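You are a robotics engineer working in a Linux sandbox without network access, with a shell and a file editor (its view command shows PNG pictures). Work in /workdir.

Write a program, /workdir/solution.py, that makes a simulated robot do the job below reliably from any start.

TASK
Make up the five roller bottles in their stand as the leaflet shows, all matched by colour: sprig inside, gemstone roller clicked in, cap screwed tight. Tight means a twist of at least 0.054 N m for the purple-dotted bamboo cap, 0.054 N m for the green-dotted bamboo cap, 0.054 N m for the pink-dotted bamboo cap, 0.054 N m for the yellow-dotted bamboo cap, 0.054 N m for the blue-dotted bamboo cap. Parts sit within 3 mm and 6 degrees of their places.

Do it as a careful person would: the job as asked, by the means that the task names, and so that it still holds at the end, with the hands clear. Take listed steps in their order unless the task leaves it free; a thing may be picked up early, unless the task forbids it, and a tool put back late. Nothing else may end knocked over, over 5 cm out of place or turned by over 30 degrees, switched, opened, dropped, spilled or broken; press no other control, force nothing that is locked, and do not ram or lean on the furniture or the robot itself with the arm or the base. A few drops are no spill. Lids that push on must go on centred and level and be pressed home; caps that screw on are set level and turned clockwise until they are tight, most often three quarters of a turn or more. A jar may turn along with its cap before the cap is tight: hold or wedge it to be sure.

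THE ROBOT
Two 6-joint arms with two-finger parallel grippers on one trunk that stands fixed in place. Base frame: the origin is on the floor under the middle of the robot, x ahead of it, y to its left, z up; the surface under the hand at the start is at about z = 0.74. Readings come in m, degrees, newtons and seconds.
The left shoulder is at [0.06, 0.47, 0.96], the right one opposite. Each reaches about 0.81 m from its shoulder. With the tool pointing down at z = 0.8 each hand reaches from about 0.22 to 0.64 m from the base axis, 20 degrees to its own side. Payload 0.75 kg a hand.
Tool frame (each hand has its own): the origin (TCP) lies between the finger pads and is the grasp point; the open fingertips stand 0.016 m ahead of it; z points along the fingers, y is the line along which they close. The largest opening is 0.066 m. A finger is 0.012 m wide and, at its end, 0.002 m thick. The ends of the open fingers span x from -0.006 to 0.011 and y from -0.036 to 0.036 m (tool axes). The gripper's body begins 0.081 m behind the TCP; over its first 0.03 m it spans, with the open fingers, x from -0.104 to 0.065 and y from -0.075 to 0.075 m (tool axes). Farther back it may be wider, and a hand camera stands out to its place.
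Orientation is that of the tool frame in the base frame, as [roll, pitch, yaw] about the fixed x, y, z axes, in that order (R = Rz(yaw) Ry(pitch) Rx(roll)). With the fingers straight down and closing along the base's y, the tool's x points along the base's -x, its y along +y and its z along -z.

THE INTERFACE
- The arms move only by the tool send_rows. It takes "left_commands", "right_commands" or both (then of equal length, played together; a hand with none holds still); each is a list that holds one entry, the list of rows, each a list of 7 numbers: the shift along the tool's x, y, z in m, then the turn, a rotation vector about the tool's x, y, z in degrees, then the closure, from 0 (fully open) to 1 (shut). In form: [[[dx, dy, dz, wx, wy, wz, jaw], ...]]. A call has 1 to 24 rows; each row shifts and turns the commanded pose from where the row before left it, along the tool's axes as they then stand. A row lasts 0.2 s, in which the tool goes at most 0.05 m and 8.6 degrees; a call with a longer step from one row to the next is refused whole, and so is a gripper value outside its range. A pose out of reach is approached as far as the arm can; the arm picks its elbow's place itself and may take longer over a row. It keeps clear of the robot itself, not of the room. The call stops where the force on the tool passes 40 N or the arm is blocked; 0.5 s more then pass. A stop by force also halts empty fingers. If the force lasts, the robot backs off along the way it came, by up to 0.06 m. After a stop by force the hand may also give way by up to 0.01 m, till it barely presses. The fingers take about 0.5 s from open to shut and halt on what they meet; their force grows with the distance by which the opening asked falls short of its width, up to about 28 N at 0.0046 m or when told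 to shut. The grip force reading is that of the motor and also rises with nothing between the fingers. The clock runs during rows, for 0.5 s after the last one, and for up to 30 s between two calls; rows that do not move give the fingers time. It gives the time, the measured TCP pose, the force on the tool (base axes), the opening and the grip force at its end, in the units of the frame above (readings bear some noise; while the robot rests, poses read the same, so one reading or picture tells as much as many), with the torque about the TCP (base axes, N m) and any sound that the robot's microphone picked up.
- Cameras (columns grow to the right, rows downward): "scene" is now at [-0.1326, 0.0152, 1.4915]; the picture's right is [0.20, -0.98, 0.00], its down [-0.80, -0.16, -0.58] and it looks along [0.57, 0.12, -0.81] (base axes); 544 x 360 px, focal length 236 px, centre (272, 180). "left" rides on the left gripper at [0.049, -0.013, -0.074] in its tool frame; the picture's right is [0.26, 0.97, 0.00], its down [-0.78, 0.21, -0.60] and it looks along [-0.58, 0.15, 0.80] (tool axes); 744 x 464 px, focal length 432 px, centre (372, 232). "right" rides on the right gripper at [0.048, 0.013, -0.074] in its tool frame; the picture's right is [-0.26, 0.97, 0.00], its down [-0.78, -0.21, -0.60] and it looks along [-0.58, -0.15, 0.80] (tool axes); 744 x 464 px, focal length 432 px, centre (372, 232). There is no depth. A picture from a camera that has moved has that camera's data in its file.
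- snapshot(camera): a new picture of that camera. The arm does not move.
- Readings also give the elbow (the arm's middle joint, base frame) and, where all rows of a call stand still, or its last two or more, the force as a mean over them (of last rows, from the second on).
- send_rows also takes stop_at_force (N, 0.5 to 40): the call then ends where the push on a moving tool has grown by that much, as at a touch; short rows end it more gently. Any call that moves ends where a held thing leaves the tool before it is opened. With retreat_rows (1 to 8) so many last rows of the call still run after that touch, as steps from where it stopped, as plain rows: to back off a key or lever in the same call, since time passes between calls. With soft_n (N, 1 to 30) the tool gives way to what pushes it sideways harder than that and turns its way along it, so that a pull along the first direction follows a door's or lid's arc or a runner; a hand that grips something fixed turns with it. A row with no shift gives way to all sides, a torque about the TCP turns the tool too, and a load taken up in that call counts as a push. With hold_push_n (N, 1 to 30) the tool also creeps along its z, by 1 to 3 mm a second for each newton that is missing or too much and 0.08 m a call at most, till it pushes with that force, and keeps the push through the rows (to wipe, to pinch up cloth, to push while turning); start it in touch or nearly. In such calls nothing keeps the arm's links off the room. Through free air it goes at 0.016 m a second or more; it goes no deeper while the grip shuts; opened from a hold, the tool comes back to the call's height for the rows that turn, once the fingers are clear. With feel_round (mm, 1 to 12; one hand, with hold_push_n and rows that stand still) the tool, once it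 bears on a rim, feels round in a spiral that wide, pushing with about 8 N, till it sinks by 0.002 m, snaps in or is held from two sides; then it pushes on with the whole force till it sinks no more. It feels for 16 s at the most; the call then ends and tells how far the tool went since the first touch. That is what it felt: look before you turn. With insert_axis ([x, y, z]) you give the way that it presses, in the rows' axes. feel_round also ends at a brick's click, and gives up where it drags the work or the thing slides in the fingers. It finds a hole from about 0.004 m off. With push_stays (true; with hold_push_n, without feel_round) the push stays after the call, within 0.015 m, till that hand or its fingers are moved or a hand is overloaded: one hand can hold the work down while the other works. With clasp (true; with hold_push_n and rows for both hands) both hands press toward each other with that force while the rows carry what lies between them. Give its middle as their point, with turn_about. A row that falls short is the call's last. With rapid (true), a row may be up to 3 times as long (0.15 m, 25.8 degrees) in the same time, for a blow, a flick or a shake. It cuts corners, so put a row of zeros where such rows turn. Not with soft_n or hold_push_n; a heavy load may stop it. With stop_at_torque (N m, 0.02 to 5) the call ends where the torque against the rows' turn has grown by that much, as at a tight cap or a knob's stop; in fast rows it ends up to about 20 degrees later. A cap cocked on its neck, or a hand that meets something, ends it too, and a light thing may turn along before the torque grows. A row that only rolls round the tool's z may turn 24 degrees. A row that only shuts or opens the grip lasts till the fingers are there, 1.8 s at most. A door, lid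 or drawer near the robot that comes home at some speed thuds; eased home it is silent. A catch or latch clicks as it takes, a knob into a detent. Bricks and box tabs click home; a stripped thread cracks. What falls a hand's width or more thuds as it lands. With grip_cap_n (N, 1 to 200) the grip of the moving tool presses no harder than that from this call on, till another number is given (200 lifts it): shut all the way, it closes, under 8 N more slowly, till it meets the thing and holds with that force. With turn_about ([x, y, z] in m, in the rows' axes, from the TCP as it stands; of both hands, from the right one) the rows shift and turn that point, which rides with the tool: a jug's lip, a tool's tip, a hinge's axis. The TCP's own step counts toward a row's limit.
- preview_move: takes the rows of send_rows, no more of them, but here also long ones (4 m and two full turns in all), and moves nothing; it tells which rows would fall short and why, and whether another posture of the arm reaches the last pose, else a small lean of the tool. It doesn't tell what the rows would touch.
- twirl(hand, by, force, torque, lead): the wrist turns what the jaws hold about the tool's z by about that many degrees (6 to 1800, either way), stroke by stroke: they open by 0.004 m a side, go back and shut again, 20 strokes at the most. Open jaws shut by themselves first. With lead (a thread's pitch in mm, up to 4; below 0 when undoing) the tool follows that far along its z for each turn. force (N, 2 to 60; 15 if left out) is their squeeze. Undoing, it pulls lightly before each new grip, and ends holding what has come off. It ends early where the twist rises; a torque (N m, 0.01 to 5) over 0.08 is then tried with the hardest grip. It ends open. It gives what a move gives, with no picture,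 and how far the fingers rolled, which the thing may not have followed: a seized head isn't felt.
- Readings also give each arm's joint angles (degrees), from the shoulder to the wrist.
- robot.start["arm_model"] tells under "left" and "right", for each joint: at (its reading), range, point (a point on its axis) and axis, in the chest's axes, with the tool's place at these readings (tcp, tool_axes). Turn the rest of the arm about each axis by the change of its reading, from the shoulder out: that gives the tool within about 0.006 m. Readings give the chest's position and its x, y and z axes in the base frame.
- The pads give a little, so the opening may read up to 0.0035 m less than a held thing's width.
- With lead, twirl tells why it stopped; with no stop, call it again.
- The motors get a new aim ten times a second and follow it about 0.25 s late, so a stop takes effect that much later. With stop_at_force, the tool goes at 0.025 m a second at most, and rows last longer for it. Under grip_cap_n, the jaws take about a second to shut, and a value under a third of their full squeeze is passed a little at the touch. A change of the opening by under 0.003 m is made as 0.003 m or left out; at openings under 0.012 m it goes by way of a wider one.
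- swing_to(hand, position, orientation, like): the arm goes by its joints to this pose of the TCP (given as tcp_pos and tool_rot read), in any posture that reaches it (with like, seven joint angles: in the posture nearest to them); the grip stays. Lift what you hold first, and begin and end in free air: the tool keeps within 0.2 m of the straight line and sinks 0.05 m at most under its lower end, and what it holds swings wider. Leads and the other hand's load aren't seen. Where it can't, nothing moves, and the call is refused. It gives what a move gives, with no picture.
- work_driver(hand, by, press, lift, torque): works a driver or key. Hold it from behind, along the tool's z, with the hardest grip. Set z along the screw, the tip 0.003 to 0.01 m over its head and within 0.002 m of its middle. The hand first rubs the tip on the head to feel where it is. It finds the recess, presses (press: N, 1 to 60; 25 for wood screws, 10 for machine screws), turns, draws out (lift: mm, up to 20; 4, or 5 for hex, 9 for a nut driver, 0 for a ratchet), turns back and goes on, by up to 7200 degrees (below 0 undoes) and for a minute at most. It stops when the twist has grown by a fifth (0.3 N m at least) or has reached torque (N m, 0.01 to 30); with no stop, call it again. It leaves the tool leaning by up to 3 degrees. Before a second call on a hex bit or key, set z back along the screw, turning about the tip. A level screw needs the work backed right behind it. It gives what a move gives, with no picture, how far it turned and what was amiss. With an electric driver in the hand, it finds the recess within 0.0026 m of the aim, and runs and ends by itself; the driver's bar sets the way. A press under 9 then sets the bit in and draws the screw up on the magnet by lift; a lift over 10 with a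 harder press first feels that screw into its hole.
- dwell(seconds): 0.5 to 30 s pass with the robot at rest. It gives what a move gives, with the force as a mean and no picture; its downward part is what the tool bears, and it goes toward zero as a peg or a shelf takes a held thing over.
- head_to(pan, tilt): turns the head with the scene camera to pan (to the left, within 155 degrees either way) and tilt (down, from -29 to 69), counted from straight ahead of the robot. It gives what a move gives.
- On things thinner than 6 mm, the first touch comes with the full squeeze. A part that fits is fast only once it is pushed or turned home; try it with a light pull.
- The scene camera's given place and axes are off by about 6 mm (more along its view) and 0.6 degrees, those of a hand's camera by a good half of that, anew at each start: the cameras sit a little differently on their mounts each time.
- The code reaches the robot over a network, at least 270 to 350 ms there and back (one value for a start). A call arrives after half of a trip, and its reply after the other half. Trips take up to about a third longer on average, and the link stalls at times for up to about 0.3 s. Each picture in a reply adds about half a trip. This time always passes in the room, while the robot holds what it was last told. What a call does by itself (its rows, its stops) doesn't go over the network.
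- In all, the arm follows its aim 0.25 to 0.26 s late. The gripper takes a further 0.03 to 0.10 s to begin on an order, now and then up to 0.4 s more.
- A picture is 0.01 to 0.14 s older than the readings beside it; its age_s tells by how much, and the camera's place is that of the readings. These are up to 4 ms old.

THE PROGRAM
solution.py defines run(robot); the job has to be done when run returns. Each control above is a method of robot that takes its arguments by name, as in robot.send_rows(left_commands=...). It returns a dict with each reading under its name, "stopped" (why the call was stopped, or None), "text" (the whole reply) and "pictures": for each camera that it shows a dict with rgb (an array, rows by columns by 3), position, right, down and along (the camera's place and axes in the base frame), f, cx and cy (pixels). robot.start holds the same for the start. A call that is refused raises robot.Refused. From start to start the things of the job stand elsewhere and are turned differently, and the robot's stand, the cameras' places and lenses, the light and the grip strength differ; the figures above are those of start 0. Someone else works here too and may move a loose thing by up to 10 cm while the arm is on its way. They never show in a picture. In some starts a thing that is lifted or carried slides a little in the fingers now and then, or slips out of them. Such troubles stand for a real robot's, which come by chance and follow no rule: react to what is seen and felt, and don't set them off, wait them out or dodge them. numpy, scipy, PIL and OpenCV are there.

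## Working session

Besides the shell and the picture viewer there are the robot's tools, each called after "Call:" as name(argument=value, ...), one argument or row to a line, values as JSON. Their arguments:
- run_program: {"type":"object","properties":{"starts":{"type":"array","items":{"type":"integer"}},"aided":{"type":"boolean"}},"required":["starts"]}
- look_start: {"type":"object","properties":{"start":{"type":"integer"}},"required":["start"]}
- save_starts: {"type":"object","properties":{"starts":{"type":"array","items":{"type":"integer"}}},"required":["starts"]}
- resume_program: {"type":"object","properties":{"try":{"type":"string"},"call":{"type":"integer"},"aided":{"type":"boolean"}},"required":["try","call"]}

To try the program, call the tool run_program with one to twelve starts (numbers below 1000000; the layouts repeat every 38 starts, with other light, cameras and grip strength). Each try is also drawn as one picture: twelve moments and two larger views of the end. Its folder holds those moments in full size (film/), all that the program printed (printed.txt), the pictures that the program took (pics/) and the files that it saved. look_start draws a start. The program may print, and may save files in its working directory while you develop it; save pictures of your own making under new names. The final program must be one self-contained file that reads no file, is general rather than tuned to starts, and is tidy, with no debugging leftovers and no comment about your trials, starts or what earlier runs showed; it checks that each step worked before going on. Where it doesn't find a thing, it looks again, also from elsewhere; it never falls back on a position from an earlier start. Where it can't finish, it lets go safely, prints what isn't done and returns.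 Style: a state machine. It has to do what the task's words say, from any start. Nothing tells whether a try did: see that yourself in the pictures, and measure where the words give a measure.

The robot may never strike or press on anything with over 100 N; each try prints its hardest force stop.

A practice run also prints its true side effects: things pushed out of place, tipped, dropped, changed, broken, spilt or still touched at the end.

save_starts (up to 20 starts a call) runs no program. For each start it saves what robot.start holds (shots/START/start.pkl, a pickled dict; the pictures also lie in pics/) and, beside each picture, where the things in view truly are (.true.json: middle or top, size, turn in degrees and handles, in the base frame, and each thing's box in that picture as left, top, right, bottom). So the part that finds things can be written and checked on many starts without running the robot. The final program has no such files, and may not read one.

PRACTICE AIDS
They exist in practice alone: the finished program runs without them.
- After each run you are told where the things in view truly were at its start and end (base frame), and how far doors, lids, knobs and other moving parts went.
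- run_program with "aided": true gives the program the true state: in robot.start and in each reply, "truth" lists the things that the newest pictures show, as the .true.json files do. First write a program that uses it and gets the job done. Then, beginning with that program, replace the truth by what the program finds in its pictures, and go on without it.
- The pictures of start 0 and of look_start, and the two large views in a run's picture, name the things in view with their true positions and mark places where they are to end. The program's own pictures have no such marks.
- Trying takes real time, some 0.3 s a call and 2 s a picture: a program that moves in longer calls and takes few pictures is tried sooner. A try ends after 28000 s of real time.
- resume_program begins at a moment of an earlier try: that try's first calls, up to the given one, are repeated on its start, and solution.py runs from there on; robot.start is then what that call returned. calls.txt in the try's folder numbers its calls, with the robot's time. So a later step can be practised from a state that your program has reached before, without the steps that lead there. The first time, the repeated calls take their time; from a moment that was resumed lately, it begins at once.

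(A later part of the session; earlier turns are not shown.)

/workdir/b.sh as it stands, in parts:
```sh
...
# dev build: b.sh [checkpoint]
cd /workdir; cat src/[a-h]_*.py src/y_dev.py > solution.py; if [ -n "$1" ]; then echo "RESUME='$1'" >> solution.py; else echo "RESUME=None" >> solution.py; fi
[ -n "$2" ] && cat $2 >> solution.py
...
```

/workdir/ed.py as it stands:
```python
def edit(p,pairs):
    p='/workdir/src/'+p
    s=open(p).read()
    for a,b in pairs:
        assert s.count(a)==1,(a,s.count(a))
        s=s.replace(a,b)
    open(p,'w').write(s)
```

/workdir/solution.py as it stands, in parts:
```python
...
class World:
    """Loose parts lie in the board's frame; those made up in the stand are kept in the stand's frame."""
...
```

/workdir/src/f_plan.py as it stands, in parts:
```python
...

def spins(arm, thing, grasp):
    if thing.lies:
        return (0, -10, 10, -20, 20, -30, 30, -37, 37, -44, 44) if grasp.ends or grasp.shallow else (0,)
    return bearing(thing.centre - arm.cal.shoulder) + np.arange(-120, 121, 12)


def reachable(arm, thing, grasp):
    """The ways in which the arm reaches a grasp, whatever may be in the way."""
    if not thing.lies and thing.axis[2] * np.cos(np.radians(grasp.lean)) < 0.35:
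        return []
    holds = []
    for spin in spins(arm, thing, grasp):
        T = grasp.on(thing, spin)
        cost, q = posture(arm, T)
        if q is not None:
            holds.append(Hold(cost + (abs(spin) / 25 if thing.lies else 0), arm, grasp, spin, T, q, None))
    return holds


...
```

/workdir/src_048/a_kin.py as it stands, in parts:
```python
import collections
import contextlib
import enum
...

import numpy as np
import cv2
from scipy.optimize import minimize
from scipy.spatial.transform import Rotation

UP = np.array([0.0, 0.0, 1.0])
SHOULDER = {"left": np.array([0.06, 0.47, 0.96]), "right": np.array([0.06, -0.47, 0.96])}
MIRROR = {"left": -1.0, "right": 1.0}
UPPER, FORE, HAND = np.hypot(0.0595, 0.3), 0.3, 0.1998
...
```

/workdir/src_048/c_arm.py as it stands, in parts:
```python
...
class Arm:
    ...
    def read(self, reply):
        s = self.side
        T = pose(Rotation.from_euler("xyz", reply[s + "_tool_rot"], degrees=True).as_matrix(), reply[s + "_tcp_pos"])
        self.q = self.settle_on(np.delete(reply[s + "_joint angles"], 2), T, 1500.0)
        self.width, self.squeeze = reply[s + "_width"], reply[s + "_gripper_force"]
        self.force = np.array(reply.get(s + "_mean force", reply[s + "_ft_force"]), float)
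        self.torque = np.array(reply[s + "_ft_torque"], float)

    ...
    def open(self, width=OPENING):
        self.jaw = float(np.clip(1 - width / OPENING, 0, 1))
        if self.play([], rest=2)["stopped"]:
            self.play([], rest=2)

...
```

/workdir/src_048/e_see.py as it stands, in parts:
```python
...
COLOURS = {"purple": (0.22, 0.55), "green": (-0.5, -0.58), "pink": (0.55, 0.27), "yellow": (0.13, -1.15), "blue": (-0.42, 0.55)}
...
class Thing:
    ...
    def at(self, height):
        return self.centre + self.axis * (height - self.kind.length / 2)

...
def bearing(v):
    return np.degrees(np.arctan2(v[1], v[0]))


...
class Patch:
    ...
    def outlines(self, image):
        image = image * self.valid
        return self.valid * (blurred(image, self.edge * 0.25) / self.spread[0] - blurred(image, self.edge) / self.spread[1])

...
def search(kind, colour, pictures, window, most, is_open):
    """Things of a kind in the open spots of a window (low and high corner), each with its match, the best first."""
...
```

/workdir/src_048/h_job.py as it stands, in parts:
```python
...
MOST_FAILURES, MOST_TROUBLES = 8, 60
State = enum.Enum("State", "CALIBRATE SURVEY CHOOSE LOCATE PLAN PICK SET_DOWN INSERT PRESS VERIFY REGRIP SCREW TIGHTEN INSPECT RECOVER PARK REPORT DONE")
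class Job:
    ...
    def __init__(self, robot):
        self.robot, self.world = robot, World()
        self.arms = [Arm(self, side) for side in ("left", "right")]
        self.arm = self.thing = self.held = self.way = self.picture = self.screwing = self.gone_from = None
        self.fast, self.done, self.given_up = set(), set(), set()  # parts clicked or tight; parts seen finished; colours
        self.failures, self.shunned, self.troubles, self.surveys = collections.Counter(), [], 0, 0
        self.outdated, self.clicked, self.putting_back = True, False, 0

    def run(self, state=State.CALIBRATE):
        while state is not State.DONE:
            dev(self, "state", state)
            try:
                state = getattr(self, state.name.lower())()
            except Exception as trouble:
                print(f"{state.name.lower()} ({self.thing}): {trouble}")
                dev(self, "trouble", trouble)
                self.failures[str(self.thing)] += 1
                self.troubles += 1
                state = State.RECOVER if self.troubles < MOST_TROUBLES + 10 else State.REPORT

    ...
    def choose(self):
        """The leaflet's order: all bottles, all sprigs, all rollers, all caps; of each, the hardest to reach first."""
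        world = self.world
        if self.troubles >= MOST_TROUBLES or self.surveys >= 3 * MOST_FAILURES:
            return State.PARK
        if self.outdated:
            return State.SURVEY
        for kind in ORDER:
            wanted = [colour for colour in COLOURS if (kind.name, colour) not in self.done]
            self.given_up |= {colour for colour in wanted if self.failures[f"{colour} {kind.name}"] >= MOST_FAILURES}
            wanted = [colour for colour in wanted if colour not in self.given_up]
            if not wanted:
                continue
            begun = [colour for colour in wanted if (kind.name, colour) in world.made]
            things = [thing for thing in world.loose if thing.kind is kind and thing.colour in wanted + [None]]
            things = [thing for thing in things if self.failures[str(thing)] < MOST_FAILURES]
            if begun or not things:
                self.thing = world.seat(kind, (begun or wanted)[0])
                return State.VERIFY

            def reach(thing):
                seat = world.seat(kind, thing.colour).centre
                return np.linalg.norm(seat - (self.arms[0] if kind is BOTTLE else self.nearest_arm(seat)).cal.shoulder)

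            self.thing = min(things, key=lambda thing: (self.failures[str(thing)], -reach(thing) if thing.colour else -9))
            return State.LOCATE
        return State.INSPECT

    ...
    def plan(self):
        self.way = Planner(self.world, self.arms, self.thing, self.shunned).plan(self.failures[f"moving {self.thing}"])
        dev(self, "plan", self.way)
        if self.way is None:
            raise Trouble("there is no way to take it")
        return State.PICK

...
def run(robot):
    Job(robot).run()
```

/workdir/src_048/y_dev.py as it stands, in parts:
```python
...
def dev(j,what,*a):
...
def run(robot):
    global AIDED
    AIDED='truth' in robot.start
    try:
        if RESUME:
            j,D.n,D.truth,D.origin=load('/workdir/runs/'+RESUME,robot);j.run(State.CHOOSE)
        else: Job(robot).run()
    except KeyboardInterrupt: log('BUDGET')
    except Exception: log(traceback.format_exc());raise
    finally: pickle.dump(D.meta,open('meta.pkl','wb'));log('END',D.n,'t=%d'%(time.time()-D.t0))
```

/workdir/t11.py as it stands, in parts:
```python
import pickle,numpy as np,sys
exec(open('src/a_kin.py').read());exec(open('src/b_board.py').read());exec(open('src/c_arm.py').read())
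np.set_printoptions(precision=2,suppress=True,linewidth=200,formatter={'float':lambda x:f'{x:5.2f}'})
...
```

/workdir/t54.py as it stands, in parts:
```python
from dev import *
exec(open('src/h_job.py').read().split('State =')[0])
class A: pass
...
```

```bash
cd /workdir; python - <<'E'
from ed import edit
edit('f_plan.py',[("(0, -10, 10, -20, 20, -30, 30, -37, 37, -44, 44) if grasp.ends or grasp.shallow else (0,)","(0, -10, 10, -20, 20, -30, 30, -42, 42) + (-36, 36, -48, 48) * grasp.ends if grasp.ends or grasp.shallow else (0,)")])
edit('h_job.py',[("""            wanted = [colour for colour in COLOURS if (kind.name, colour) not in self.done]
            self.given_up""","""            wanted = [colour for colour in COLOURS if (kind.name, colour) not in self.done]
            world.loose = [thing for thing in world.loose if wanted or thing.kind is not kind]
            self.given_up"""),
("things = [thing for thing in things if self.failures[str(thing)] < MOST_FAILURES]","things = [thing for thing in things if self.failures[str(thing)] < MOST_FAILURES + self.surveys]"),
("""        if self.way is None:
            raise""","""        if self.way is None:
            self.outdated = self.failures[str(self.thing)] > 0
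            raise""")])
E
python - <<'E'
import re
s=open('/workdir/src/f_plan.py').read()
old=s[s.index('def spins('):s.index('def reachable(')]
new='''def spins(arm, thing, grasp):
    if not thing.lies:
        return bearing(thing.centre - arm.cal.shoulder) + np.arange(-120, 121, 12)
    slants = (10, 20, 30, 36, 42, 48) if grasp.ends else (10, 20, 30, 42) if grasp.shallow else ()
    return [0] + [side * slant for slant in slants for side in (-1, 1)]


'''
open('/workdir/src/f_plan.py','w').write(s.replace(old,new))
E
cat src/b_board.py
```

```text
# ---------------------------------------------------------------- pictures and the work board
# Places are given in the board's frame: origin in the middle of its top, x away from the robot, y to the left.

BOARD_TOP, TABLE, CELL = 0.749, -0.009, 0.02
BOARD_TINT = np.array([0.865, 1.0, 1.12])
BOARD = (np.array([-0.14, -0.32, TABLE]), np.array([0.14, 0.32, 0.0]))
STAND = (np.array([0.008, -0.122, 0.0]), np.array([0.072, 0.122, 0.028]))
SPRIG_STRIP = (np.array([-0.09, 0.116, 0.0]), np.array([-0.06, 0.3, 0.018]))
ROLLER_STRIP = (np.array([-0.09, -0.3, 0.0]), np.array([-0.06, -0.116, 0.012]))


class Picture:
    """A picture with its camera's pose (columns: right, down, along)."""

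    def __init__(self, data):
        self.raw = self.rgb = np.ascontiguousarray(data["rgb"])
        self.f, self.centre = data["f"], np.array([data["cx"], data["cy"]]) - 0.5
        u, _, v = np.linalg.svd(np.array([data["right"], data["down"], data["along"]]).T)
        self.given = self.T = pose(u @ v, data["position"])

    def balance(self, gains):
        """Takes out the camera's colour cast; burnt-out pixels stay white."""
        level = np.arange(256.0)[:, None]
        table = level * (gains + (1 - gains) * (level / 255) ** 6)
        self.rgb = cv2.LUT(self.raw, np.clip(np.round(table), 0, 255).astype(np.uint8)[None])

    def project(self, points):
        p = (np.asarray(points) - self.T[:3, 3]) @ self.T[:3, :3]
        return p[..., :2] / np.maximum(p[..., 2:], 1e-3) * self.f + self.centre

    def lines(self, uv):
        d = (np.asarray(uv, float) - self.centre) / self.f
        return np.concatenate([d, np.ones_like(d[..., :1])], -1)

    def rays(self, uv):
        return self.lines(uv) @ self.T[:3, :3].T

    def on_level(self, uv, z):
        d = self.rays(uv)
        return self.T[:3, 3] + d * ((z - self.T[2, 3]) / np.minimum(d[..., 2:], -1e-3))

    def within(self, uv, margin=0):
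        h, w = self.rgb.shape[:2]
        return (uv[..., 0] >= margin) & (uv[..., 0] <= w - 1 - margin) & (uv[..., 1] >= margin) & (uv[..., 1] <= h - 1 - margin)


def sample(image, uv):
    """Bilinear values of an image at any array of pixel places."""
    flat = np.asarray(uv, np.float32).reshape(-1, 2)
    n = len(flat)
    flat = np.concatenate([flat, np.zeros((-n % 1024, 2), np.float32)]).reshape(-1, 1024, 2)
    out = cv2.remap(image, flat, None, cv2.INTER_LINEAR, borderMode=cv2.BORDER_REPLICATE)
    return out.reshape((-1,) + image.shape[2:])[:n].reshape(np.shape(uv)[:-1] + image.shape[2:])


def box_hit(origin, rays, box):
    """How far along each ray the box is met (inf where it is missed)."""
    with np.errstate(divide="ignore", invalid="ignore"):
        a, b = (box[0] - origin) / rays, (box[1] - origin) / rays
    near, far = np.minimum(a, b).max(-1), np.maximum(a, b).min(-1)
    return np.where((near <= far) & (near > 0), near, np.inf)


def blue_mask(rgb):
    red, green, blue = cv2.split(cv2.GaussianBlur(rgb.astype(np.float32), (0, 0), 1.2) + 3)
    return ((blue > 1.1 * red) & (blue > 60) & (green > 1.03 * red)) | ((blue > 245) & (blue > red - 2))


def shows_board(origin, rays):
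    """Which rays end on the board's bare top."""
    seen = np.isfinite(box_hit(origin, rays, BOARD))
    for box in (STAND, SPRIG_STRIP, ROLLER_STRIP):
        seen &= ~np.isfinite(box_hit(origin, rays, box))
    return seen


def find_board(picture):
    """The board's pose in the base frame from a head picture, and how well it matched (0 to 1)."""
    step = 0.004
    x, y = np.meshgrid(np.arange(0.05, 0.9, step), np.arange(-0.85, 0.85, step), indexing="ij")
    uv = picture.project(np.stack([x, y, np.full_like(x, BOARD_TOP)], -1))
    s = picture.rgb.astype(np.float32) + 8
    blueness, weight = sample(np.log(s[..., 2] / s[..., 0]), uv), sample(np.clip((s[..., 2] - 50) / 40, 0, 1), uv) * picture.within(uv)
    wood, blue = np.percentile(blueness[weight > 0.5], (35, 93))
    seen = (np.clip((blueness - (wood + blue) / 2) / 0.15, -1, 1) * weight).astype(np.float32)
    u, v = np.meshgrid(np.arange(-58, 59) * step, np.arange(-98, 99) * step, indexing="ij")
    best = (-1.0, None)
    for yaw in range(-16, 17, 2):
        p = np.stack([u, v, 0 * u], -1) @ rot_z(yaw)
        eye = np.array([-0.5, 0.0, 0.7])
        model = np.where(shows_board(eye, p - eye), 1.0, -1.0) * ((abs(p[..., 0]) < 0.165) & (abs(p[..., 1]) < 0.345))
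        score = cv2.matchTemplate(seen, model.astype(np.float32), cv2.TM_CCORR) / np.abs(model).sum()
        i, j = np.unravel_index(score.argmax(), score.shape)
        if score[i, j] > best[0]:
            best = (float(score[i, j]), pose(rot_z(yaw), [x[i + 58, 0], y[0, j + 98], BOARD_TOP]))
    return best[1], best[0]


def grid_points(picture, blue):
    """Points on the board's pale grid lines, with the lines' normals in the picture."""
    area = cv2.erode(blue.astype(np.uint8), np.ones((9, 9), np.uint8)) > 0
    if area.sum() < 3000:
        return np.zeros((0, 2)), np.zeros((0, 2))
    g = cv2.GaussianBlur(np.log(picture.rgb.astype(np.float32) @ np.float32([0.5, 0.4, 0.1]) + 5), (0, 0), 1.5)
    gx, gy = cv2.Sobel(g, -1, 1, 0, scale=1 / 8), cv2.Sobel(g, -1, 0, 1, scale=1 / 8)
    xx, yy, xy = (cv2.Sobel(g, -1, a, b, scale=1 / 4) for a, b in ((2, 0), (0, 2), (1, 1)))
    spread = np.hypot((xx - yy) / 2, xy)
    weight = np.clip(spread - (xx + yy) / 2, 0, 0.02) * area
    c, s, total = (cv2.GaussianBlur(a * weight, (0, 0), 2.5) for a in ((yy - xx) / 2, -xy, spread))
    angle = 0.5 * np.arctan2(s, c)
    nx, ny = np.cos(angle), np.sin(angle)
    curve = xx * nx * nx + 2 * xy * nx * ny + yy * ny * ny
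    shift = -(gx * nx + gy * ny) / np.minimum(curve, -1e-6)
    ok = area & (curve < -4 * np.median(abs(xy[area]))) & (abs(shift) < 0.55) & (np.hypot(c, s) > 0.75 * total)
    v, u = np.nonzero(ok)
    normals = np.c_[nx[ok], ny[ok]]
    return np.c_[u, v] + normals * shift[ok][:, None], normals


def fit_grid(picture, blue, rough):
    """The camera's pose from the grid, up to whole cells, with its information matrix; None if it isn't clear."""
    uv, normals = grid_points(picture, blue)
    if len(uv) < 300:
        return None
    R, c = picture.T[:3, :3], picture.T[:3, 3].copy()
    d = picture.lines(uv)
    planes = np.cross(d, np.c_[-normals[:, 1], normals[:, 0], 0 * uv[:, 0]])
    planes /= np.linalg.norm(planes, axis=1)[:, None]
    for scale in (0.12, 0.08, 0.05, 0.03, 0.03, 0.02, 0.02) if rough else (None,):
        W = planes @ R.T
        along = (abs(W[:, 1]) < abs(W[:, 0])).astype(int)
        r = W[np.arange(len(W)), along]
        if scale:
            J, w = np.cross(W, np.eye(3)[along]), 1 / (1 + (r / scale) ** 2) ** 2
            R = from_rotvec(np.degrees(np.linalg.solve(J.T @ (J * w[:, None]) + 1e-3 * np.eye(3), -J.T @ (w * r)))) @ R
    keep = (abs(r) < 0.07) & ((d @ R.T)[:, 2] < -0.25)
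    d, k = d[keep], 1 - along[keep]
    i = np.arange(len(d))
    if min((k == 0).sum(), (k == 1).sum()) < 100:
        return None
    if rough:
        D = d @ R.T
        heights = c[2] + np.arange(-0.03, 0.03, 0.0005)
        waves = np.exp(2j * np.pi * heights[:, None] * (D[i, k] / -D[:, 2]) / CELL)
        phases = np.stack([waves[:, k == 0].sum(1), waves[:, k == 1].sum(1)], 1)
        best = abs(phases).sum(1).argmax()
        found = -np.angle(phases[best]) * CELL / 2 / np.pi
        c = np.r_[found + np.round((c[:2] - found) / CELL) * CELL, heights[best]]
    for scale in (5, 4, 3, 3, 2, 2, 1.5, 1, 0.7, 0.5, 0.5):
        D = d @ R.T
        N = np.zeros((len(D), 3))
        N[i, k], N[:, 2] = c[2], np.round((c[k] - c[2] * D[i, k] / D[:, 2]) / CELL) * CELL - c[k]
        pixels = picture.f / np.linalg.norm((N @ R)[:, :2], axis=1)
        J = np.zeros((len(D), 6))
        J[:, :3], J[i, 3 + k], J[:, 5] = np.cross(D, N), -D[:, 2], D[i, k]
        J *= pixels[:, None]
        r = (N * D).sum(1) * pixels
        w = 1 / (1 + (r / scale) ** 2) ** 2
        H = J.T @ (J * w[:, None])
        step = np.linalg.solve(H + 1e-3 * np.eye(6), -J.T @ (w * r))
        R, c = from_rotvec(np.degrees(step[:3])) @ R, c + step[3:]
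    if min((abs(r[k == 0]) < 1).mean(), (abs(r[k == 1]) < 1).mean()) < 0.75:
        return None
    return pose(R, c), H


def beside_fingers(picture):
    """Columns and rows of a thin spread of the pixels that the open fingers leave free."""
    v, u = np.mgrid[2:picture.rgb.shape[0]:4, 2:picture.rgb.shape[1]:4]
    free = v < 90 + 0.9 * np.maximum(0, 240 - abs(u - 372) * 1.2) + 260 * (abs(u - 372) < 120)
    return u[free], v[free]


def board_colours(picture):
    """The well exposed pixels in which the board should show."""
    u, v = beside_fingers(picture)
    rgb = picture.raw[v, u][shows_board(picture.T[:3, 3], picture.rays(np.c_[u, v]))].astype(float)
    return rgb[(rgb.max(1) < 240) & (rgb.min(1) > 50) & (rgb[:, 2] > 0.9 * rgb[:, 0])]


def whole_cells(picture, blue, T):
    """The shift by whole cells at which the board's outline fits the picture; None if no shift stands out."""
    u, v = beside_fingers(picture)
    rays = picture.lines(np.c_[u, v]) @ T[:3, :3].T
    shifts = [np.array([i, j, 0]) * CELL for i in range(-2, 3) for j in range(-2, 3)]
    wrong = np.array([(shows_board(T[:3, 3] + s, rays) != blue[v, u]).sum() for s in shifts])
    first, second = np.argsort(wrong)[:2]
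    return shifts[first] if wrong[second] - wrong[first] > 60 else None


class Calibration:
    """Where a hand and its camera truly are for given readings: joint offsets, camera mount and arm base."""

    SPREAD = np.array([2.0] * 6 + [0.4] * 3 + [3.5] * 3 + [0.5, 0.5, 1.0] + [15.0, 15.0, 2.0])
    FLOOR = np.diag(np.r_[np.full(3, np.radians(0.03)), np.full(3, 0.00015)] ** 2)

    def __init__(self, side, board, mount):
        self.side, self.board, self.given_mount = side, board, mount
        self.views, self.colours, self.gains = [], np.zeros((0, 3)), np.ones(3)
        self.use(np.zeros(18))

    def use(self, x):
        self.x, self.offsets = x, x[:6]
        self.mount = pose(np.eye(3), x[9:12] / 1000) @ self.given_mount @ pose(from_rotvec(x[6:9]), np.zeros(3))
        self.from_base = inverse(self.board) @ pose(np.eye(3), x[15:18] / 1000) @ about(SHOULDER[self.side], from_rotvec(x[12:15]))
        self.to_base = inverse(self.from_base)
        self.shoulder = apply(self.from_base, SHOULDER[self.side])

    def tool(self, q):
        return self.from_base @ forward(self.side, q + self.offsets)

    def joints(self, T):
        return [q - self.offsets for q in joints_for(self.side, self.to_base @ T)]

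    def learn(self, picture, q):
        """Adds what the grid in a picture tells; True if it was of use."""
        picture.T = self.tool(q) @ self.mount
        if len(self.views) < 12:
            self.colours = np.vstack([self.colours, board_colours(picture)])
            if len(self.colours) > 300:
                self.gains = BOARD_TINT / np.median(self.colours / self.colours[:, 1:2], 0)
        picture.balance(self.gains)
        blue, rough = blue_mask(picture.rgb), len(self.views) < 5
        fit = fit_grid(picture, blue, rough)
        if fit is None:
            return False
        T, H = fit
        if rough:
            shift = whole_cells(picture, blue, T)
            if shift is None:
                return False
            T[:3, 3] += shift
        self.views.append((q, T, np.linalg.cholesky(np.linalg.inv(np.linalg.inv(H) * 2.0 + self.FLOOR)).T))
        self.refit()
        return True

    def misfit(self, x):
        self.use(x)
        seen = np.array([view[1] for view in self.views])
        model = np.array([self.tool(view[0]) for view in self.views]) @ self.mount
        turns = Rotation.from_matrix(model[:, :3, :3] @ seen[:, :3, :3].transpose(0, 2, 1)).as_rotvec()
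        return np.einsum("nij,nj->ni", np.array([view[2] for view in self.views]), np.c_[turns, model[:, :3, 3] - seen[:, :3, 3]])

    def refit(self):
        x = self.x.copy()
        for scale in (100.0, 20.0, 6.0, 4.0) if len(self.views) < 8 else (6.0, 4.0):
            r = self.misfit(x)
            J = np.stack([(self.misfit(x + step * 1e-3) - r).ravel() / 1e-3 for step in np.eye(18)], 1)
            w = np.repeat(1 / (1 + (r * r).sum(1) / scale ** 2), 6)
            prior = 1 / self.SPREAD ** 2
            H = J.T @ (J * w[:, None]) + np.diag(prior)
            x = x - np.linalg.solve(H, J.T @ (w * r.ravel()) + prior * x)
```

```bash
cd /workdir; sed -n 1,452p src/e_see.py
```

```text
# ---------------------------------------------------------------- the parts and how they look

COLOURS = {"purple": (0.22, 0.55), "green": (-0.5, -0.58), "pink": (0.55, 0.27), "yellow": (0.13, -1.15), "blue": (-0.42, 0.55)}
STAND_TOP, HOLE_FLOOR, HOLE_X, DOT_X = 0.028, 0.006, 0.005, -0.02
STAND_BOX = (np.array([-0.032, -0.122, 0.0]), np.array([0.032, 0.122, STAND_TOP]))
SLOT_Y = {colour: 0.092 - 0.046 * i for i, colour in enumerate(COLOURS)}
UPRIGHT, PROPPED, LYING = 0, 48, 90  # tilts at which things rest
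STRIP_HOLES = [(-0.075, 0.136 + 0.036 * i) for i in range(5)]
CIRCLE = np.stack([np.cos(np.arange(20) * np.pi / 10), np.sin(np.arange(20) * np.pi / 10)], 1) * 1.008


class Kind:
    """A body of revolution as convex pieces: (look, rings), a ring being (height above the foot, radius) in mm."""

    def __init__(self, name, length, radius, looks, pieces, mark, rest_tilt=0.0):
        self.name, self.length, self.radius, self.looks, self.rest_tilt = name, length / 1000, radius / 1000, looks, rest_tilt
        self.mark = (mark - length / 2) / 1000
        clouds = [np.vstack([np.c_[CIRCLE * r, np.full(len(CIRCLE), h - length / 2)] for h, r in rings]) / 1000 for _, rings in pieces]
        ends = np.cumsum([0] + [len(cloud) for cloud in clouds])
        self.points = np.vstack(clouds)
        self.pieces = [(looks.index(look), cloud[:, 2].mean(), slice(a, b)) for (look, _), cloud, a, b in zip(pieces, clouds, ends, ends[1:])]


BOTTLE = Kind("bottle", 88, 11.5, ("oil", "colour"), [("oil", [(3, 9), (50, 9)]), ("colour", [(56, 11.6), (69, 11.6)])], 62.5)
SPRIG = Kind("sprig", 62, 3.2, ("stem", "colour"), [("stem", [(0, 0.8), (22, 0.8)]), ("colour", [(22, 2.2), (27, 3.1), (52, 3.0), (60, 1.7)])], 42)
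ROLLER = Kind("roller", 22, 7.2, ("white", "colour"), [
    ("white", [(0, 4.5), (1, 5), (8, 5)]), ("white", [(8, 7.5), (10, 7.5)]), ("white", [(10, 6.8), (16.5, 6.8), (18.5, 5.2)]),
    ("colour", [(18.5, 4.7), (20, 3.9), (21.3, 2.5), (22, 0.5)])], 11, rest_tilt=4.0)
CAP = Kind("cap", 30, 11.5, ("bamboo", "colour", "hollow"), [
    ("hollow", [(-0.01, 8.2)]), ("bamboo", [(0, 11.5), (29, 11.5), (30, 10.5)]), ("colour", [(30.01, 8)])], 15)
DOT = Kind("dot", 0, 7.25, ("dot colour",), [("dot colour", [(0, 7.25)])], 0)


class Thing:
    """A part: its middle and its axis from the foot (the end that goes in first) to the top."""

    def __init__(self, kind, colour, centre, axis):
        self.kind, self.colour, self.centre, self.axis = kind, colour, np.asarray(centre, float), unit(axis)

    def __str__(self):
        return f"{self.colour or 'a'} {self.kind.name}"

    def at(self, height):
        return self.centre + self.axis * (height - self.kind.length / 2)

    @property
    def foot(self):
        return self.at(0.0)

    @property
    def lies(self):
        return abs(self.axis[2]) < 0.85

    def carried(self, T):
        return Thing(self.kind, self.colour, apply(T, self.centre), T[:3, :3] @ self.axis)

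    def points(self):
        x, y, z = self.axis if self.axis[2] >= 0 else -self.axis
        k = 1 / (1 + z)
        return self.kind.points @ np.array([[1 - k * x * x, -k * x * y, -x], [-k * x * y, 1 - k * y * y, -y], self.axis]) + self.centre


def ground(points):
    """The height of the table, the board or its strips under these points."""
    points = np.asarray(points)
    z = np.full(points.shape[:-1], TABLE)
    for low, high in (BOARD, SPRIG_STRIP, ROLLER_STRIP):
        z = np.where(((points[..., :2] > low[:2]) & (points[..., :2] < high[:2])).all(-1), high[2], z)
    return z


def level(heading):
    return np.array([np.cos(np.radians(heading)), np.sin(np.radians(heading)), 0.0])


def bearing(v):
    return np.degrees(np.arctan2(v[1], v[0]))


def lying(kind, colour, place, heading, floor):
    axis = level(heading) - UP * np.tan(np.radians(kind.rest_tilt))
    return Thing(kind, colour, [place[0], place[1], floor + kind.radius], axis)


def standing(kind, colour, place, floor, way=1.0):
    return Thing(kind, colour, [place[0], place[1], floor + kind.length / 2], UP * way)


def tints(rgb):
    """Log ratios red/green and blue/green, which hardly change with the light, and the log brightness."""
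    logs = np.log(np.asarray(rgb, np.float32) + 6)
    return logs[..., 0] - logs[..., 1], logs[..., 2] - logs[..., 1], logs[..., 1]


def likeness(look, red, blue, light):
    """How much pixels look like a material; about 1 more on it than beside it."""
    if look == "colour":
        return np.max([likeness(colour, red, blue, light) for colour in COLOURS], 0)
    if look.startswith("dot "):
        return 0.7 * likeness(look[4:], red, blue, light) + 0.9 * (light + blue * (COLOURS[look[4:]][1] > 0))
    if look in COLOURS:
        r, b = COLOURS[look]
        size = (r * r + b * b) ** 0.5
        along, across = (red * r + blue * b) / size ** 2, abs(red * b - blue * r) / size
        least = 0.45 if look == "yellow" else 0.3
        if look in ("pink", "purple"):
            along = along * (1 + np.clip((light - 4.9) / 0.4, 0, 1))  # they pale in strong light
        return np.clip((along - least) / (0.8 - least), 0, 1) * np.clip(2.2 - across / 0.12, 0, 1) * np.clip((light - 2.9) / 0.4, 0, 1)
    if look == "bamboo":
        return 0.7 * np.clip((-blue - 0.15 - 0.8 * abs(red - 0.15)) / 0.25, 0, 1.2) + 0.7 * (light + red) - 0.9 * likeness("yellow", red, blue, light)
    if look == "white":
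        return 1.2 * (light + np.minimum(0, np.minimum(red, blue))) - 2.0 * np.minimum(abs(red - blue), 0.3)
    if look == "hollow":
        return -0.6 * light - likeness("colour", red, blue, light)
    if look == "oil":
        return 1.6 * np.clip(-blue - 0.7 * red, 0.0, 0.5)
    return np.clip(-blue - red, 0, 0.6) - 0.5 * light


def hidden_by_fingers(picture):
    mask = np.zeros(picture.rgb.shape[:2], np.uint8)
    for side in (1, -1):
        for piece in FINGER[FINGER[:, 2] >= -0.0255], FINGER[FINGER[:, 2] <= -0.0245]:
            uv = picture.project(apply(picture.tool, (piece + [0, picture.width / 2, 0]) * [1, side, 1]))
            cv2.fillConvexPoly(mask, cv2.convexHull(np.clip(uv, -5000, 5000).astype(np.int32)), 1)
    return cv2.dilate(mask, np.ones((9, 9), np.uint8))


def blurred(image, sigma):
    return cv2.GaussianBlur(image, (0, 0), sigma).reshape(image.shape)


class Patch:
    """The part of a picture round a thing, resampled to a fixed scale and filtered so that outlines stand out."""

    def __init__(self, picture, thing, reach, pixel, edge):
        self.picture, self.eye = picture, picture.T[:3, 3]
        zoom = max(0.03, (thing.centre - self.eye) @ picture.T[:3, 2]) / picture.f / pixel
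        uv = picture.project(thing.points()) * zoom
        limit = np.array(picture.rgb.shape[1::-1]) * zoom
        corner = np.clip(uv.min(0) - reach / pixel, 0, limit - 8)
        size = tuple(int(v) for v in np.clip(uv.max(0) + reach / pixel, corner + 8, limit) - corner)
        warp = np.c_[np.eye(2) * zoom, -corner]
        self.zoom, self.corner, self.edge = zoom, corner, edge / pixel
        rgb = picture.rgb if zoom > 0.7 else blurred(picture.rgb, 0.4 / zoom)
        self.rgb = cv2.warpAffine(rgb, warp, size, borderMode=cv2.BORDER_REPLICATE)
        self.valid = (cv2.warpAffine(picture.hidden, warp, size, borderValue=1) == 0).astype(np.float32)[..., None]
        self.spread = [blurred(self.valid, self.edge * k) + 1e-4 for k in (0.25, 1.0)]
        seen = tints(self.rgb)
        looks = [look.replace("colour", thing.colour or "colour") for look in thing.kind.looks]
        layers, self.inks = [likeness(look, *seen).astype(np.float32) for look in looks], [tuple(row) for row in np.eye(4)]
        if thing.kind is BOTTLE:
            glare = cv2.morphologyEx(layers[0], cv2.MORPH_CLOSE, np.ones((int(0.009 / pixel),) * 2, np.uint8))
            layers[0] = np.where(self.rgb.min(-1) > 190, glare, layers[0])
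            self.inks[1] = (float(thing.colour in ("green", "yellow")), 1, 0, 0)
        if thing.kind is CAP and thing.colour == "yellow":  # in strong light this dot looks like the bamboo round it
            layers[:2], self.inks[1] = (layers[0] + 0.9 * layers[1], 0 * layers[1]), self.inks[0]
        self.evidence = self.outlines(np.stack(layers, -1))

    def outlines(self, image):
        image = image * self.valid
        return self.valid * (blurred(image, self.edge * 0.25) / self.spread[0] - blurred(image, self.edge) / self.spread[1])

    def draw(self, thing, points):
        canvas = np.zeros_like(self.evidence)
        uv = (np.clip(self.picture.project(points) * self.zoom - self.corner, -2000, 2000) * 16).astype(np.int32)
        eye_height = (self.eye - thing.centre) @ thing.axis
        for look, _, span in sorted(thing.kind.pieces, key=lambda piece: -abs(piece[1] - eye_height)):
            cv2.fillConvexPoly(canvas, cv2.convexHull(uv[span]), self.inks[look], cv2.LINE_8, 4)
        if thing.kind is BOTTLE:
            rings = [cv2.convexHull(ring) for ring in np.split(uv[-2 * len(CIRCLE):], 2)]
            if abs(eye_height - BOTTLE.mark) > 0.0065:
                cv2.fillConvexPoly(canvas, rings[int(eye_height > BOTTLE.mark)], (0, 0.15, 0, 0), cv2.LINE_8, 4)
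            area, through = cv2.intersectConvexConvex(*(ring.astype(np.float32) for ring in rings))
            if area > 0:
                cv2.fillConvexPoly(canvas, through.astype(np.int32), (0, 0, 0, 0), cv2.LINE_8, 4)
        return canvas

    def score(self, thing, points):
        return float(np.vdot(self.draw(thing, points), self.evidence))

    def agreement(self, thing):
        """Sums over the thing's outline: model times picture, model squared, picture squared."""
        model = self.outlines(self.draw(thing, thing.points()))
        near = blurred(abs(model), self.edge * 0.7) > 0.03
        return np.array([np.vdot(model, self.evidence), np.vdot(model, model), np.vdot(self.evidence * near, self.evidence)])


class Sight:
    """A thing as several pictures show it."""

    def __init__(self, pictures, thing, fine=True, reach=0.016):
        scale = (0.006, 0.0004, 0.0014) if fine else (reach, 0.001, 0.0035)
        self.patches = [Patch(picture, thing, *scale) for picture in pictures]
        self.step = scale[2] * 0.7

    def score(self, thing):
        points = thing.points()
        return sum(patch.score(thing, points) for patch in self.patches)

    def match(self, thing):
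        """0 to 1: how well the outlines agree, less where they are faint."""
        both, model, seen = sum(patch.agreement(thing) for patch in self.patches) + 1e-6
        return float(both / np.sqrt(model * seen) * np.clip(both / model / 0.35, 0, 1))

    def fit(self, thing, shifts, turns=()):
        """The pose that fits best, shifted along and turned about the given axes."""
        shifts, turns = np.reshape(shifts, (-1, 3)), np.reshape(turns, (-1, 3)) / (0.4 * max(thing.kind.length, 0.01))

        def posed(x):
            axis = cv2.Rodrigues(x[len(shifts):] @ turns)[0] @ thing.axis if len(turns) else thing.axis
            return Thing(thing.kind, thing.colour, thing.centre + x[:len(shifts)] @ shifts, axis)

        n = len(shifts) + len(turns)
        x = np.zeros(n)
        for step in (self.step, -0.5 * self.step):
            options = {"initial_simplex": x + np.vstack([np.zeros(n), np.eye(n)]) * step, "xatol": 0.08 * self.step, "fatol": np.inf, "maxfev": 30 * n}
            x = minimize(lambda v: -self.score(posed(v)), x, method="Nelder-Mead", options=options).x
        return posed(x)

    def settle(self, thing):
        """The best pose of a thing that rests level at its present height."""
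        return self.fit(thing, np.eye(3)[:2], [UP] if thing.lies else [])


def views_of(thing, pictures, most=5):
    """The nearest pictures that show the thing clear of the fingers."""
    points = np.vstack([thing.at(thing.kind.length / 2 + thing.kind.mark) + np.vstack([np.eye(3), -np.eye(3)]) * 0.006])
    good = []
    for picture in pictures:
        uv = picture.project(points)
        if picture.within(uv, 4).all() and not picture.hidden[uv[:, 1].astype(int), uv[:, 0].astype(int)].any():
            good.append(picture)
    def cost(picture):
        ray = picture.T[:3, 3] - points.mean(0)
        end_on = thing.kind in (BOTTLE, SPRIG) and abs(unit(ray) @ thing.axis) > 0.93
        return np.linalg.norm(ray) + 0.2 * end_on

    return sorted(good, key=cost)[:most]


def from_above(pictures, window, height, front=0.0, pixel=0.0025):
    """The pictures laid on a surface and seen from above, each grid point moved by `front` toward the camera."""
    x, y = np.meshgrid(*(np.arange(a, b, pixel) for a, b in zip(*window)), indexing="ij")
    grid = np.stack([x, y, 0 * x], -1)
    grid[..., 2] = height(grid)
    layers = []
    for picture in pictures:
        toward = (picture.T[:3, 3] - grid) * [1, 1, 0]
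        uv = picture.project(grid + toward * (front / (np.linalg.norm(toward, axis=-1, keepdims=True) + 1e-6)))
        valid = picture.within(uv, 2) & (sample(picture.hidden, uv) == 0)
        if valid.any():
            layers.append((tints(sample(blurred(picture.rgb, 1.0), uv)), valid.astype(np.float32)))
    return grid, layers


def spots(view, look, radius, most):
    """Places where a blob of that look and size stands out all round in all the pictures, the clearest first."""
    grid, layers = view
    size = radius / (grid[1, 0, 0] - grid[0, 0, 0])
    ring = [np.round(level(heading)[:2] * size * 1.9).astype(int) for heading in range(0, 360, 45)]
    total, count = np.zeros(grid.shape[:2], np.float32), 0.5
    for seen, valid in layers:
        weight = blurred(valid, size * 0.45)
        image = blurred(likeness(look, *seen).astype(np.float32) * valid, size * 0.45) / (weight + 1e-3)
        rise = np.sort([(image - np.roll(image, step, (0, 1))) * np.roll(weight, step, (0, 1)) for step in ring], 0)[:4].mean(0)
        weight = valid * blurred(valid, size) ** 4
        total, count = total + weight * np.sqrt(np.clip(rise, 0, 0.5)), count + weight
    total = blurred(total / count, size * 0.3)
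    peaks = (total == cv2.dilate(total, np.ones((5, 5), np.uint8))) & (total > 0.1)
    return grid[peaks][np.argsort(-total[peaks])[:most]]


def best_pose(kind, colour, spot, tilt, pictures):
    """The resting pose that fits best round a spot, and how well it matches."""
    guesses, upright = rest_guesses(kind, colour, spot, tilt), tilt == UPRIGHT
    pictures = views_of(guesses[0], pictures, 4)
    if not pictures:
        return guesses[0], 0.0
    sight = Sight(pictures, guesses[0], fine=False, reach=0.02 + kind.length * (kind.mark > 0 and not upright))
    thing = max((sight.settle(guess) for guess in sorted(guesses, key=sight.score)[-1 if upright else -3:]), key=sight.score)
    if not upright and sight.match(thing) > 0.12:
        guesses = sorted(rest_guesses(kind, colour, thing.at(kind.length / 2 + kind.mark), tilt), key=sight.score)[-3:]
        thing = max([thing] + [sight.settle(guess) for guess in guesses], key=sight.score)
    if sight.match(thing) < 0.2:
        return thing, 0.0
    return refined(thing, pictures)


def refined(thing, pictures):
    sight, options = Sight(pictures, thing), [thing]
    if thing.kind in (ROLLER, CAP):
        options.append(Thing(thing.kind, thing.colour, thing.centre, thing.axis * ([-1, -1, 1] if thing.lies else -1)))
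    thing = max((sight.settle(option) for option in options), key=sight.score)
    if thing.lies or thing.kind is CAP:
        thing = true_rest(thing, pictures)
    return thing, Sight(pictures, thing, fine=False).match(thing)


def rest_guesses(kind, colour, spot, tilt):
    """The ways in which a thing whose mark shows at that spot may rest with that tilt."""
    near = [spot + np.array([i, j, 0]) * 0.35 * kind.radius for i in range(-3, 4) for j in range(-3, 4) if i * i + j * j < 11]
    near.sort(key=lambda place: np.linalg.norm(place - spot))
    if tilt == UPRIGHT:
        return [standing(kind, colour, place, 0.0 if kind is SPRIG else ground(place)) for place in near]
    marks = [spot] + [spot + level(heading) * 0.7 * kind.radius for heading in range(0, 360, 72)]
    poses = [(mark, heading) for i, mark in enumerate(marks) for heading in range(i * 7, 360, 20 if i == 0 else 30)]
    if tilt == PROPPED:
        return [Thing(kind, colour, mark - axis * kind.mark, axis) for mark, heading in poses for axis in [rot_z(heading) @ rot_y(tilt) @ UP]]
    poses = [(mark - level(heading) * kind.mark, heading) for mark, heading in poses]
    guesses = [lying(kind, colour, place, heading, float(ground(place))) for place, heading in poses]
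    return guesses + [standing(kind, colour, place, float(ground(place)), way) for place in near[:9] for way in (1, -1) if kind is CAP]


def true_rest(thing, pictures):
    """A thing on an edge or against another rests higher or aslant: frees its pose where that fits clearly better."""
    pictures = views_of(thing, pictures)
    rays = np.array([unit(picture.T[:3, 3] - thing.centre) for picture in pictures])
    if len(rays) < 2 or (rays @ rays.T).min() > 0.96:
        return thing
    across = unit(np.cross(thing.axis, UP if thing.lies else level(0)))
    turns = [across, np.cross(across, thing.axis)]
    free = Sight(pictures, thing, fine=False).fit(thing, np.eye(3), turns)
    sight = Sight(pictures, free)
    free = sight.fit(free, np.eye(3), turns)
    differs = abs(free.centre[2] - thing.centre[2]) > 0.0015 or abs(np.arcsin(free.axis[2]) - np.arcsin(thing.axis[2])) > 0.12
    return free if differs and sight.score(free) > 1.1 * sight.score(thing) else thing


def search(kind, colour, pictures, window, most, is_open):
    """Things of a kind in the open spots of a window (low and high corner), each with its match, the best first."""
    found = []
    for tilt in {BOTTLE: (UPRIGHT, LYING, PROPPED), SPRIG: (UPRIGHT, LYING)}.get(kind, (LYING,)):
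        if tilt == PROPPED and any(match > 0.5 for _, match in found):
            break
        upright = tilt == UPRIGHT
        height = (rot_y(tilt) @ [-kind.radius, 0, kind.length / 2 + kind.mark])[2]
        view = from_above(pictures, window, lambda grid: height + (0.0 if upright and kind is SPRIG else ground(grid)), kind.radius * upright)
        places = spots(view, colour if kind in (BOTTLE, SPRIG) else kind.looks[0], max(kind.radius, 0.005), 60)
        for spot in list(filter(is_open, places))[:most]:
            if not any(np.linalg.norm(thing.centre - spot) < kind.radius for thing, match in found if match > 0.6):
                found.append(best_pose(kind, colour, spot, tilt, pictures))
    kept = []
    for thing, match in sorted(found, key=lambda pair: -pair[1]):
        sunk = kind is not SPRIG and thing.centre[2] < ground(thing.centre) + 0.3 * kind.radius
        if not sunk and all(np.linalg.norm(thing.centre - other.centre) > 1.6 * kind.radius for other, _ in kept):
            kept.append((thing, match))
    return kept


def in_strip(colour, pictures):
    """The sprig of a colour in that hole of the strip in which it shows best, and its match."""
    options = []
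    for hole in STRIP_HOLES:
        sprig = standing(SPRIG, colour, hole, 0.0)
        views = views_of(sprig, pictures)
        options.append((sprig, Sight(views, sprig, fine=False).match(sprig) if views else 0.0))
    return max(options, key=lambda pair: pair[1])


def find_all(kind, colours, pictures, window, is_open):
    """The likeliest loose things of a kind, one for each of the colours, with their matches."""
    if kind in (ROLLER, CAP):
        return search(kind, None, pictures, window, 16, is_open)[:len(colours) + 1] if colours else []
    found = []
    for colour in colours:
        options = [in_strip(colour, pictures)] if kind is SPRIG else []
        if not options or options[0][1] < 0.2:
            options += search(kind, colour, pictures, window, 4, is_open)[:1]
        found += sorted(options, key=lambda pair: -pair[1])[:1]
    return found


def still_there(thing, pictures):
    """A resting thing's pose, looked for right where it is expected, and how well it matches."""
    pictures = views_of(thing, pictures)
    if not pictures:
        return thing, 0.0
    thing = Sight(pictures, thing, fine=False).settle(thing)
    thing = Sight(pictures, thing).settle(thing)
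    return thing, Sight(pictures, thing, fine=False).match(thing)


def in_hand(held, picture):
    """The pose (tool axes) in which the picture shows a held part, and how well it matches."""
    thing, y = held.carried(picture.tool), picture.tool[:3, 1]
    across = unit(np.cross(y, thing.at(thing.kind.length / 2 + thing.kind.mark) - picture.T[:3, 3]))
    shifts = [y, across]
    if thing.kind is BOTTLE:  # it is heavy enough to slide down between the pads
        shifts.append(np.cross(across, y))
        slid = [thing.carried(moved(np.eye(4), -thing.axis * by)) for by in np.arange(0, 0.025, 0.003)]
        thing = max(slid, key=Sight([picture], thing, fine=False, reach=0.035).score)
    for fine in (False, True):
        thing = Sight([picture], thing, fine).fit(thing, shifts)
    return thing.carried(inverse(picture.tool)), Sight([picture], thing, fine=False).match(thing)


def colour_of(thing, pictures):
    """The colour of a roller's ball or a cap's dot; None where too little of it shows."""
    votes, thing = np.zeros(len(COLOURS)), Thing(thing.kind, None, thing.centre, thing.axis)
    for patch in Sight(views_of(thing, pictures), thing).patches:
        inside = cv2.erode(patch.draw(thing, thing.points())[..., 1], np.ones((3, 3))) * patch.valid[..., 0] > 0.5
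        seen = tints(patch.rgb[inside])
        votes += [likeness(colour, *seen).sum() for colour in COLOURS]
    second, first = np.sort(votes)[-2:]
    return list(COLOURS)[votes.argmax()] if first > 40 and first > 4 * second else None


def stand_dot(stand, colour):
    return Thing(DOT, colour, apply(stand, [DOT_X, SLOT_Y[colour], STAND_TOP]), UP)


def fit_stand(stand, pictures, fine=True):
    """The stand's pose from those of its dots that show near their expected places, and how many did."""
    expected, seen = [], []
    for colour in COLOURS:
        dot = stand_dot(stand, colour)
        views = views_of(dot, pictures, 4)
        if views:
            found = dot if fine else Sight(views, dot, fine=False).settle(dot)
            sight = Sight(views, found)
            found = sight.settle(found)
            if sight.match(found) > 0.42:
                expected.append(dot.centre)
                seen.append(found.centre)
    if not seen:
        return stand, 0
    a, b = np.array(expected) - np.mean(expected, 0), np.array(seen) - np.mean(seen, 0)
    R = rot_z(np.degrees(np.cross(a, b)[:, 2].sum() / ((a * a).sum() + 2e-4)))
    return pose(R, np.mean(seen, 0) - R @ np.mean(expected, 0)) @ stand, len(seen)


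def find_stand(pictures, window):
    """The stand's pose from its row of dots; None if it doesn't show."""
    view = from_above(pictures, window, lambda grid: STAND_TOP)
    dots = [(colour, spot) for colour in COLOURS for spot in spots(view, "dot " + colour, 0.006, 6)]
    best = (2, None)
    for (one, a), (other, b) in itertools.combinations(dots, 2):
        span = SLOT_Y[one] - SLOT_Y[other]
        if span and abs(np.linalg.norm(a - b) - span) < 0.006:
            R = rot_z(bearing(a - b) - 90)
            stand = pose(R, a - R @ [DOT_X, SLOT_Y[one], STAND_TOP])
            count = sum(np.linalg.norm(stand_dot(stand, colour).centre - spot) < 0.005 for colour, spot in dots)
            best = max(best, (count, stand), key=lambda pair: pair[0])
    if best[1] is None:
        return None
    stand, count = fit_stand(best[1], pictures, fine=False)
    return stand if count >= 2 else None
```

```bash
cd /workdir; python - <<'E'
from ed import edit
edit('h_job.py',[("""    def run(self, state=State.CALIBRATE):
        while state is not State.DONE:
            dev(self, "state", state)
            try:
                state = getattr(self, state.name.lower())()
            except Exception as trouble:
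                print(f"{state.name.lower()} ({self.thing}): {trouble}")
""","""    def run(self):
        while self.state is not State.DONE:
            dev(self, "state", self.state)
            try:
                self.state = getattr(self, self.state.name.lower())()
            except Exception as trouble:
                print(f"{self.state.name.lower()} ({self.thing}): {trouble}")
"""),("                state = State.RECOVER if self.troubles","                self.state = State.RECOVER if self.troubles"),
("self.robot, self.world = robot, World()","self.robot, self.world, self.state = robot, World(), State.CALIBRATE")])
edit('y_dev.py',[("j.run(State.CHOOSE)","j.state=State.CHOOSE;j.run()")])
edit('a_kin.py',[("import collections\n",'''"""Makes up five roller bottles in their stand: bottles, then sprigs, rollers and caps, all matched by colour.

The hand cameras calibrate the soft arms on the work board's grid and find the parts by their outlines.
A state machine (Job) takes each part to its place, checks it there and recovers from whatever went amiss.
"""
import collections
'''),("import numpy as np\nimport cv2\n","import cv2\nimport numpy as np\n"),
('''import Rotation

UP =''','''import Rotation

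# ---------------------------------------------------------------- poses and the arms' kinematics

UP =''')])
edit('e_see.py',[("""    points = np.vstack([thing.at(thing.kind.length / 2 + thing.kind.mark) + np.vstack([np.eye(3), -np.eye(3)]) * 0.006])""","""    points = thing.at(thing.kind.length / 2 + thing.kind.mark) + np.vstack([np.eye(3), -np.eye(3)]) * 0.006"""),
("""            good.append(picture)
    def cost""","""            good.append(picture)

    def cost""")])
E
cat > fin.sh <<'E'
#!/bin/bash
cd /workdir; cat src/[a-h]_*.py | grep -v '^ *dev(' > solution.py
python - <<'P'
import ast,collections,re
s=open('/workdir/solution.py').read();t=ast.parse(s)
assert 'dev(' not in s
names=collections.Counter(n.id for n in ast.walk(t) if isinstance(n,ast.Name) and isinstance(n.ctx,ast.Load))
attrs=collections.Counter(n.attr for n in ast.walk(t) if isinstance(n,ast.Attribute) and isinstance(n.ctx,ast.Load))
states=re.search(r'"State", "(.*?)"',s).group(1).lower().split()
for n in ast.walk(t):
    if isinstance(n,(ast.FunctionDef,ast.ClassDef)) and not(names[n.name] or attrs[n.name]) and not n.name.startswith('__') and n.name not in states: print('unused def',n.name)
    if isinstance(n,ast.Attribute) and isinstance(n.ctx,ast.Store) and not attrs[n.attr]: print('unused attr',n.attr,n.lineno)
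    if isinstance(n,ast.Name) and isinstance(n.ctx,ast.Store) and not(names[n.id] or attrs[n.id]) and n.id!='_': print('unused name',n.id,n.lineno)
    if isinstance(n,ast.FunctionDef):
        loads={m.id for m in ast.walk(n) if isinstance(m,ast.Name) and isinstance(m.ctx,ast.Load)}
        st={m.id for m in ast.walk(n) if isinstance(m,ast.Name) and isinstance(m.ctx,ast.Store)}|{a.arg for a in n.args.args}
        if st-loads-{'_','self'}: print('unused local',n.name,st-loads-{'_','self'})
    if isinstance(n,(ast.Import,ast.ImportFrom)):
        for a in n.names:
            if not names[(a.asname or a.name)]: print('unused import',a.name)
L=s.split('\n');print(len(L),'lines; over 140:',sum(len(l)>140 for l in L),'max',max(map(len,L)))
P
E
chmod +x fin.sh; ./fin.sh; awk 'length>140{print FILENAME":"FNR": "$0}' src/[a-h]_*.py
```

```text
unused def on_level
unused attr torque 439
2230 lines; over 140: 18 max 154
src/c_arm.py:162:             reply = self.rig.call("swing_to", hand=self.side, position=T[:3, 3].tolist(), orientation=angles.tolist(), like=np.insert(aim, 2, 0).tolist())
src/c_arm.py:208:         n = int(max(1, np.ceil(np.linalg.norm(T[:3, 3] - start[:3, 3]) / step), np.ceil(np.linalg.norm(rotvec(start[:3, :3].T @ T[:3, :3])) / 6)))
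src/d_shape.py:8:     return np.vstack([np.linspace(a, b, int(np.linalg.norm(b - a) / spacing) + 2)[:-1] for a, b in zip(corners, corners[1:])] + [corners[-1:]])
src/e_see.py:23:         self.pieces = [(looks.index(look), cloud[:, 2].mean(), slice(a, b)) for (look, _), cloud, a, b in zip(pieces, clouds, ends, ends[1:])]
src/e_see.py:27: SPRIG = Kind("sprig", 62, 3.2, ("stem", "colour"), [("stem", [(0, 0.8), (22, 0.8)]), ("colour", [(22, 2.2), (27, 3.1), (52, 3.0), (60, 1.7)])], 42)
src/e_see.py:112:         return 0.7 * np.clip((-blue - 0.15 - 0.8 * abs(red - 0.15)) / 0.25, 0, 1.2) + 0.7 * (light + red) - 0.9 * likeness("yellow", red, blue, light)
src/e_see.py:219:             options = {"initial_simplex": x + np.vstack([np.zeros(n), np.eye(n)]) * step, "xatol": 0.08 * self.step, "fatol": np.inf, "maxfev": 30 * n}
src/e_see.py:312:         return [Thing(kind, colour, mark - axis * kind.mark, axis) for mark, heading in poses for axis in [rot_z(heading) @ rot_y(tilt) @ UP]]
src/e_see.py:341:         view = from_above(pictures, window, lambda grid: height + (0.0 if upright and kind is SPRIG else ground(grid)), kind.radius * upright)
src/f_plan.py:134:     heights = {BOTTLE: (0.03, 0.046, 0.064), SPRIG: (0.03, 0.04, 0.05), ROLLER: (0.002, 0.0135, 0.009, 0.017), CAP: (0.008, 0.015, 0.022)}[kind]
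src/f_plan.py:237:         holds = [hold._replace(cost=hold.cost + 3 * sum(abs(hold.q - q).max() < 12 for side, q in self.shunned if side == arm.side)) for hold in holds]
src/f_plan.py:246:                     plans.append(Plan(pick.cost + put.cost + flip_cost(pick, put), pick, put, self.world.seat(self.thing.kind, self.thing.colour), True))
src/f_plan.py:288:             fits = fits[:2] if upright else [fit for fit in fits if (fit.grasp.shallow if self.thing.kind is SPRIG else fit.grasp.lean >= 35)][:3]
src/g_move.py:24:             T = facing(arm, target, bearing(target - arm.cal.shoulder) + sign * heading * (1 - ease / 8), tilt + 4 * ease, distance, sign * roll)
src/g_move.py:194:                 fits = q is not None and q[2] > 36 and q[4] > 20 and abs(q[5]) < 160 and room.for_hand(arm, T, grasp.width + 0.008)[0] > 0.003
src/h_job.py:15: State = enum.Enum("State", "CALIBRATE SURVEY CHOOSE LOCATE PLAN PICK SET_DOWN INSERT PRESS VERIFY REGRIP SCREW TIGHTEN INSPECT RECOVER PARK REPORT DONE")
src/h_job.py:291:             found = [refined(thing, pictures)] + search(kind, old.colour, pictures, (target[:2] - 0.04, target[:2] + 0.04), 3, self.world.is_open)
src/h_job.py:502:         left = [f"the {colour} {kind.name} isn't {steps[kind]}" for kind in ORDER for colour in COLOURS if (kind.name, colour) not in self.done]
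```

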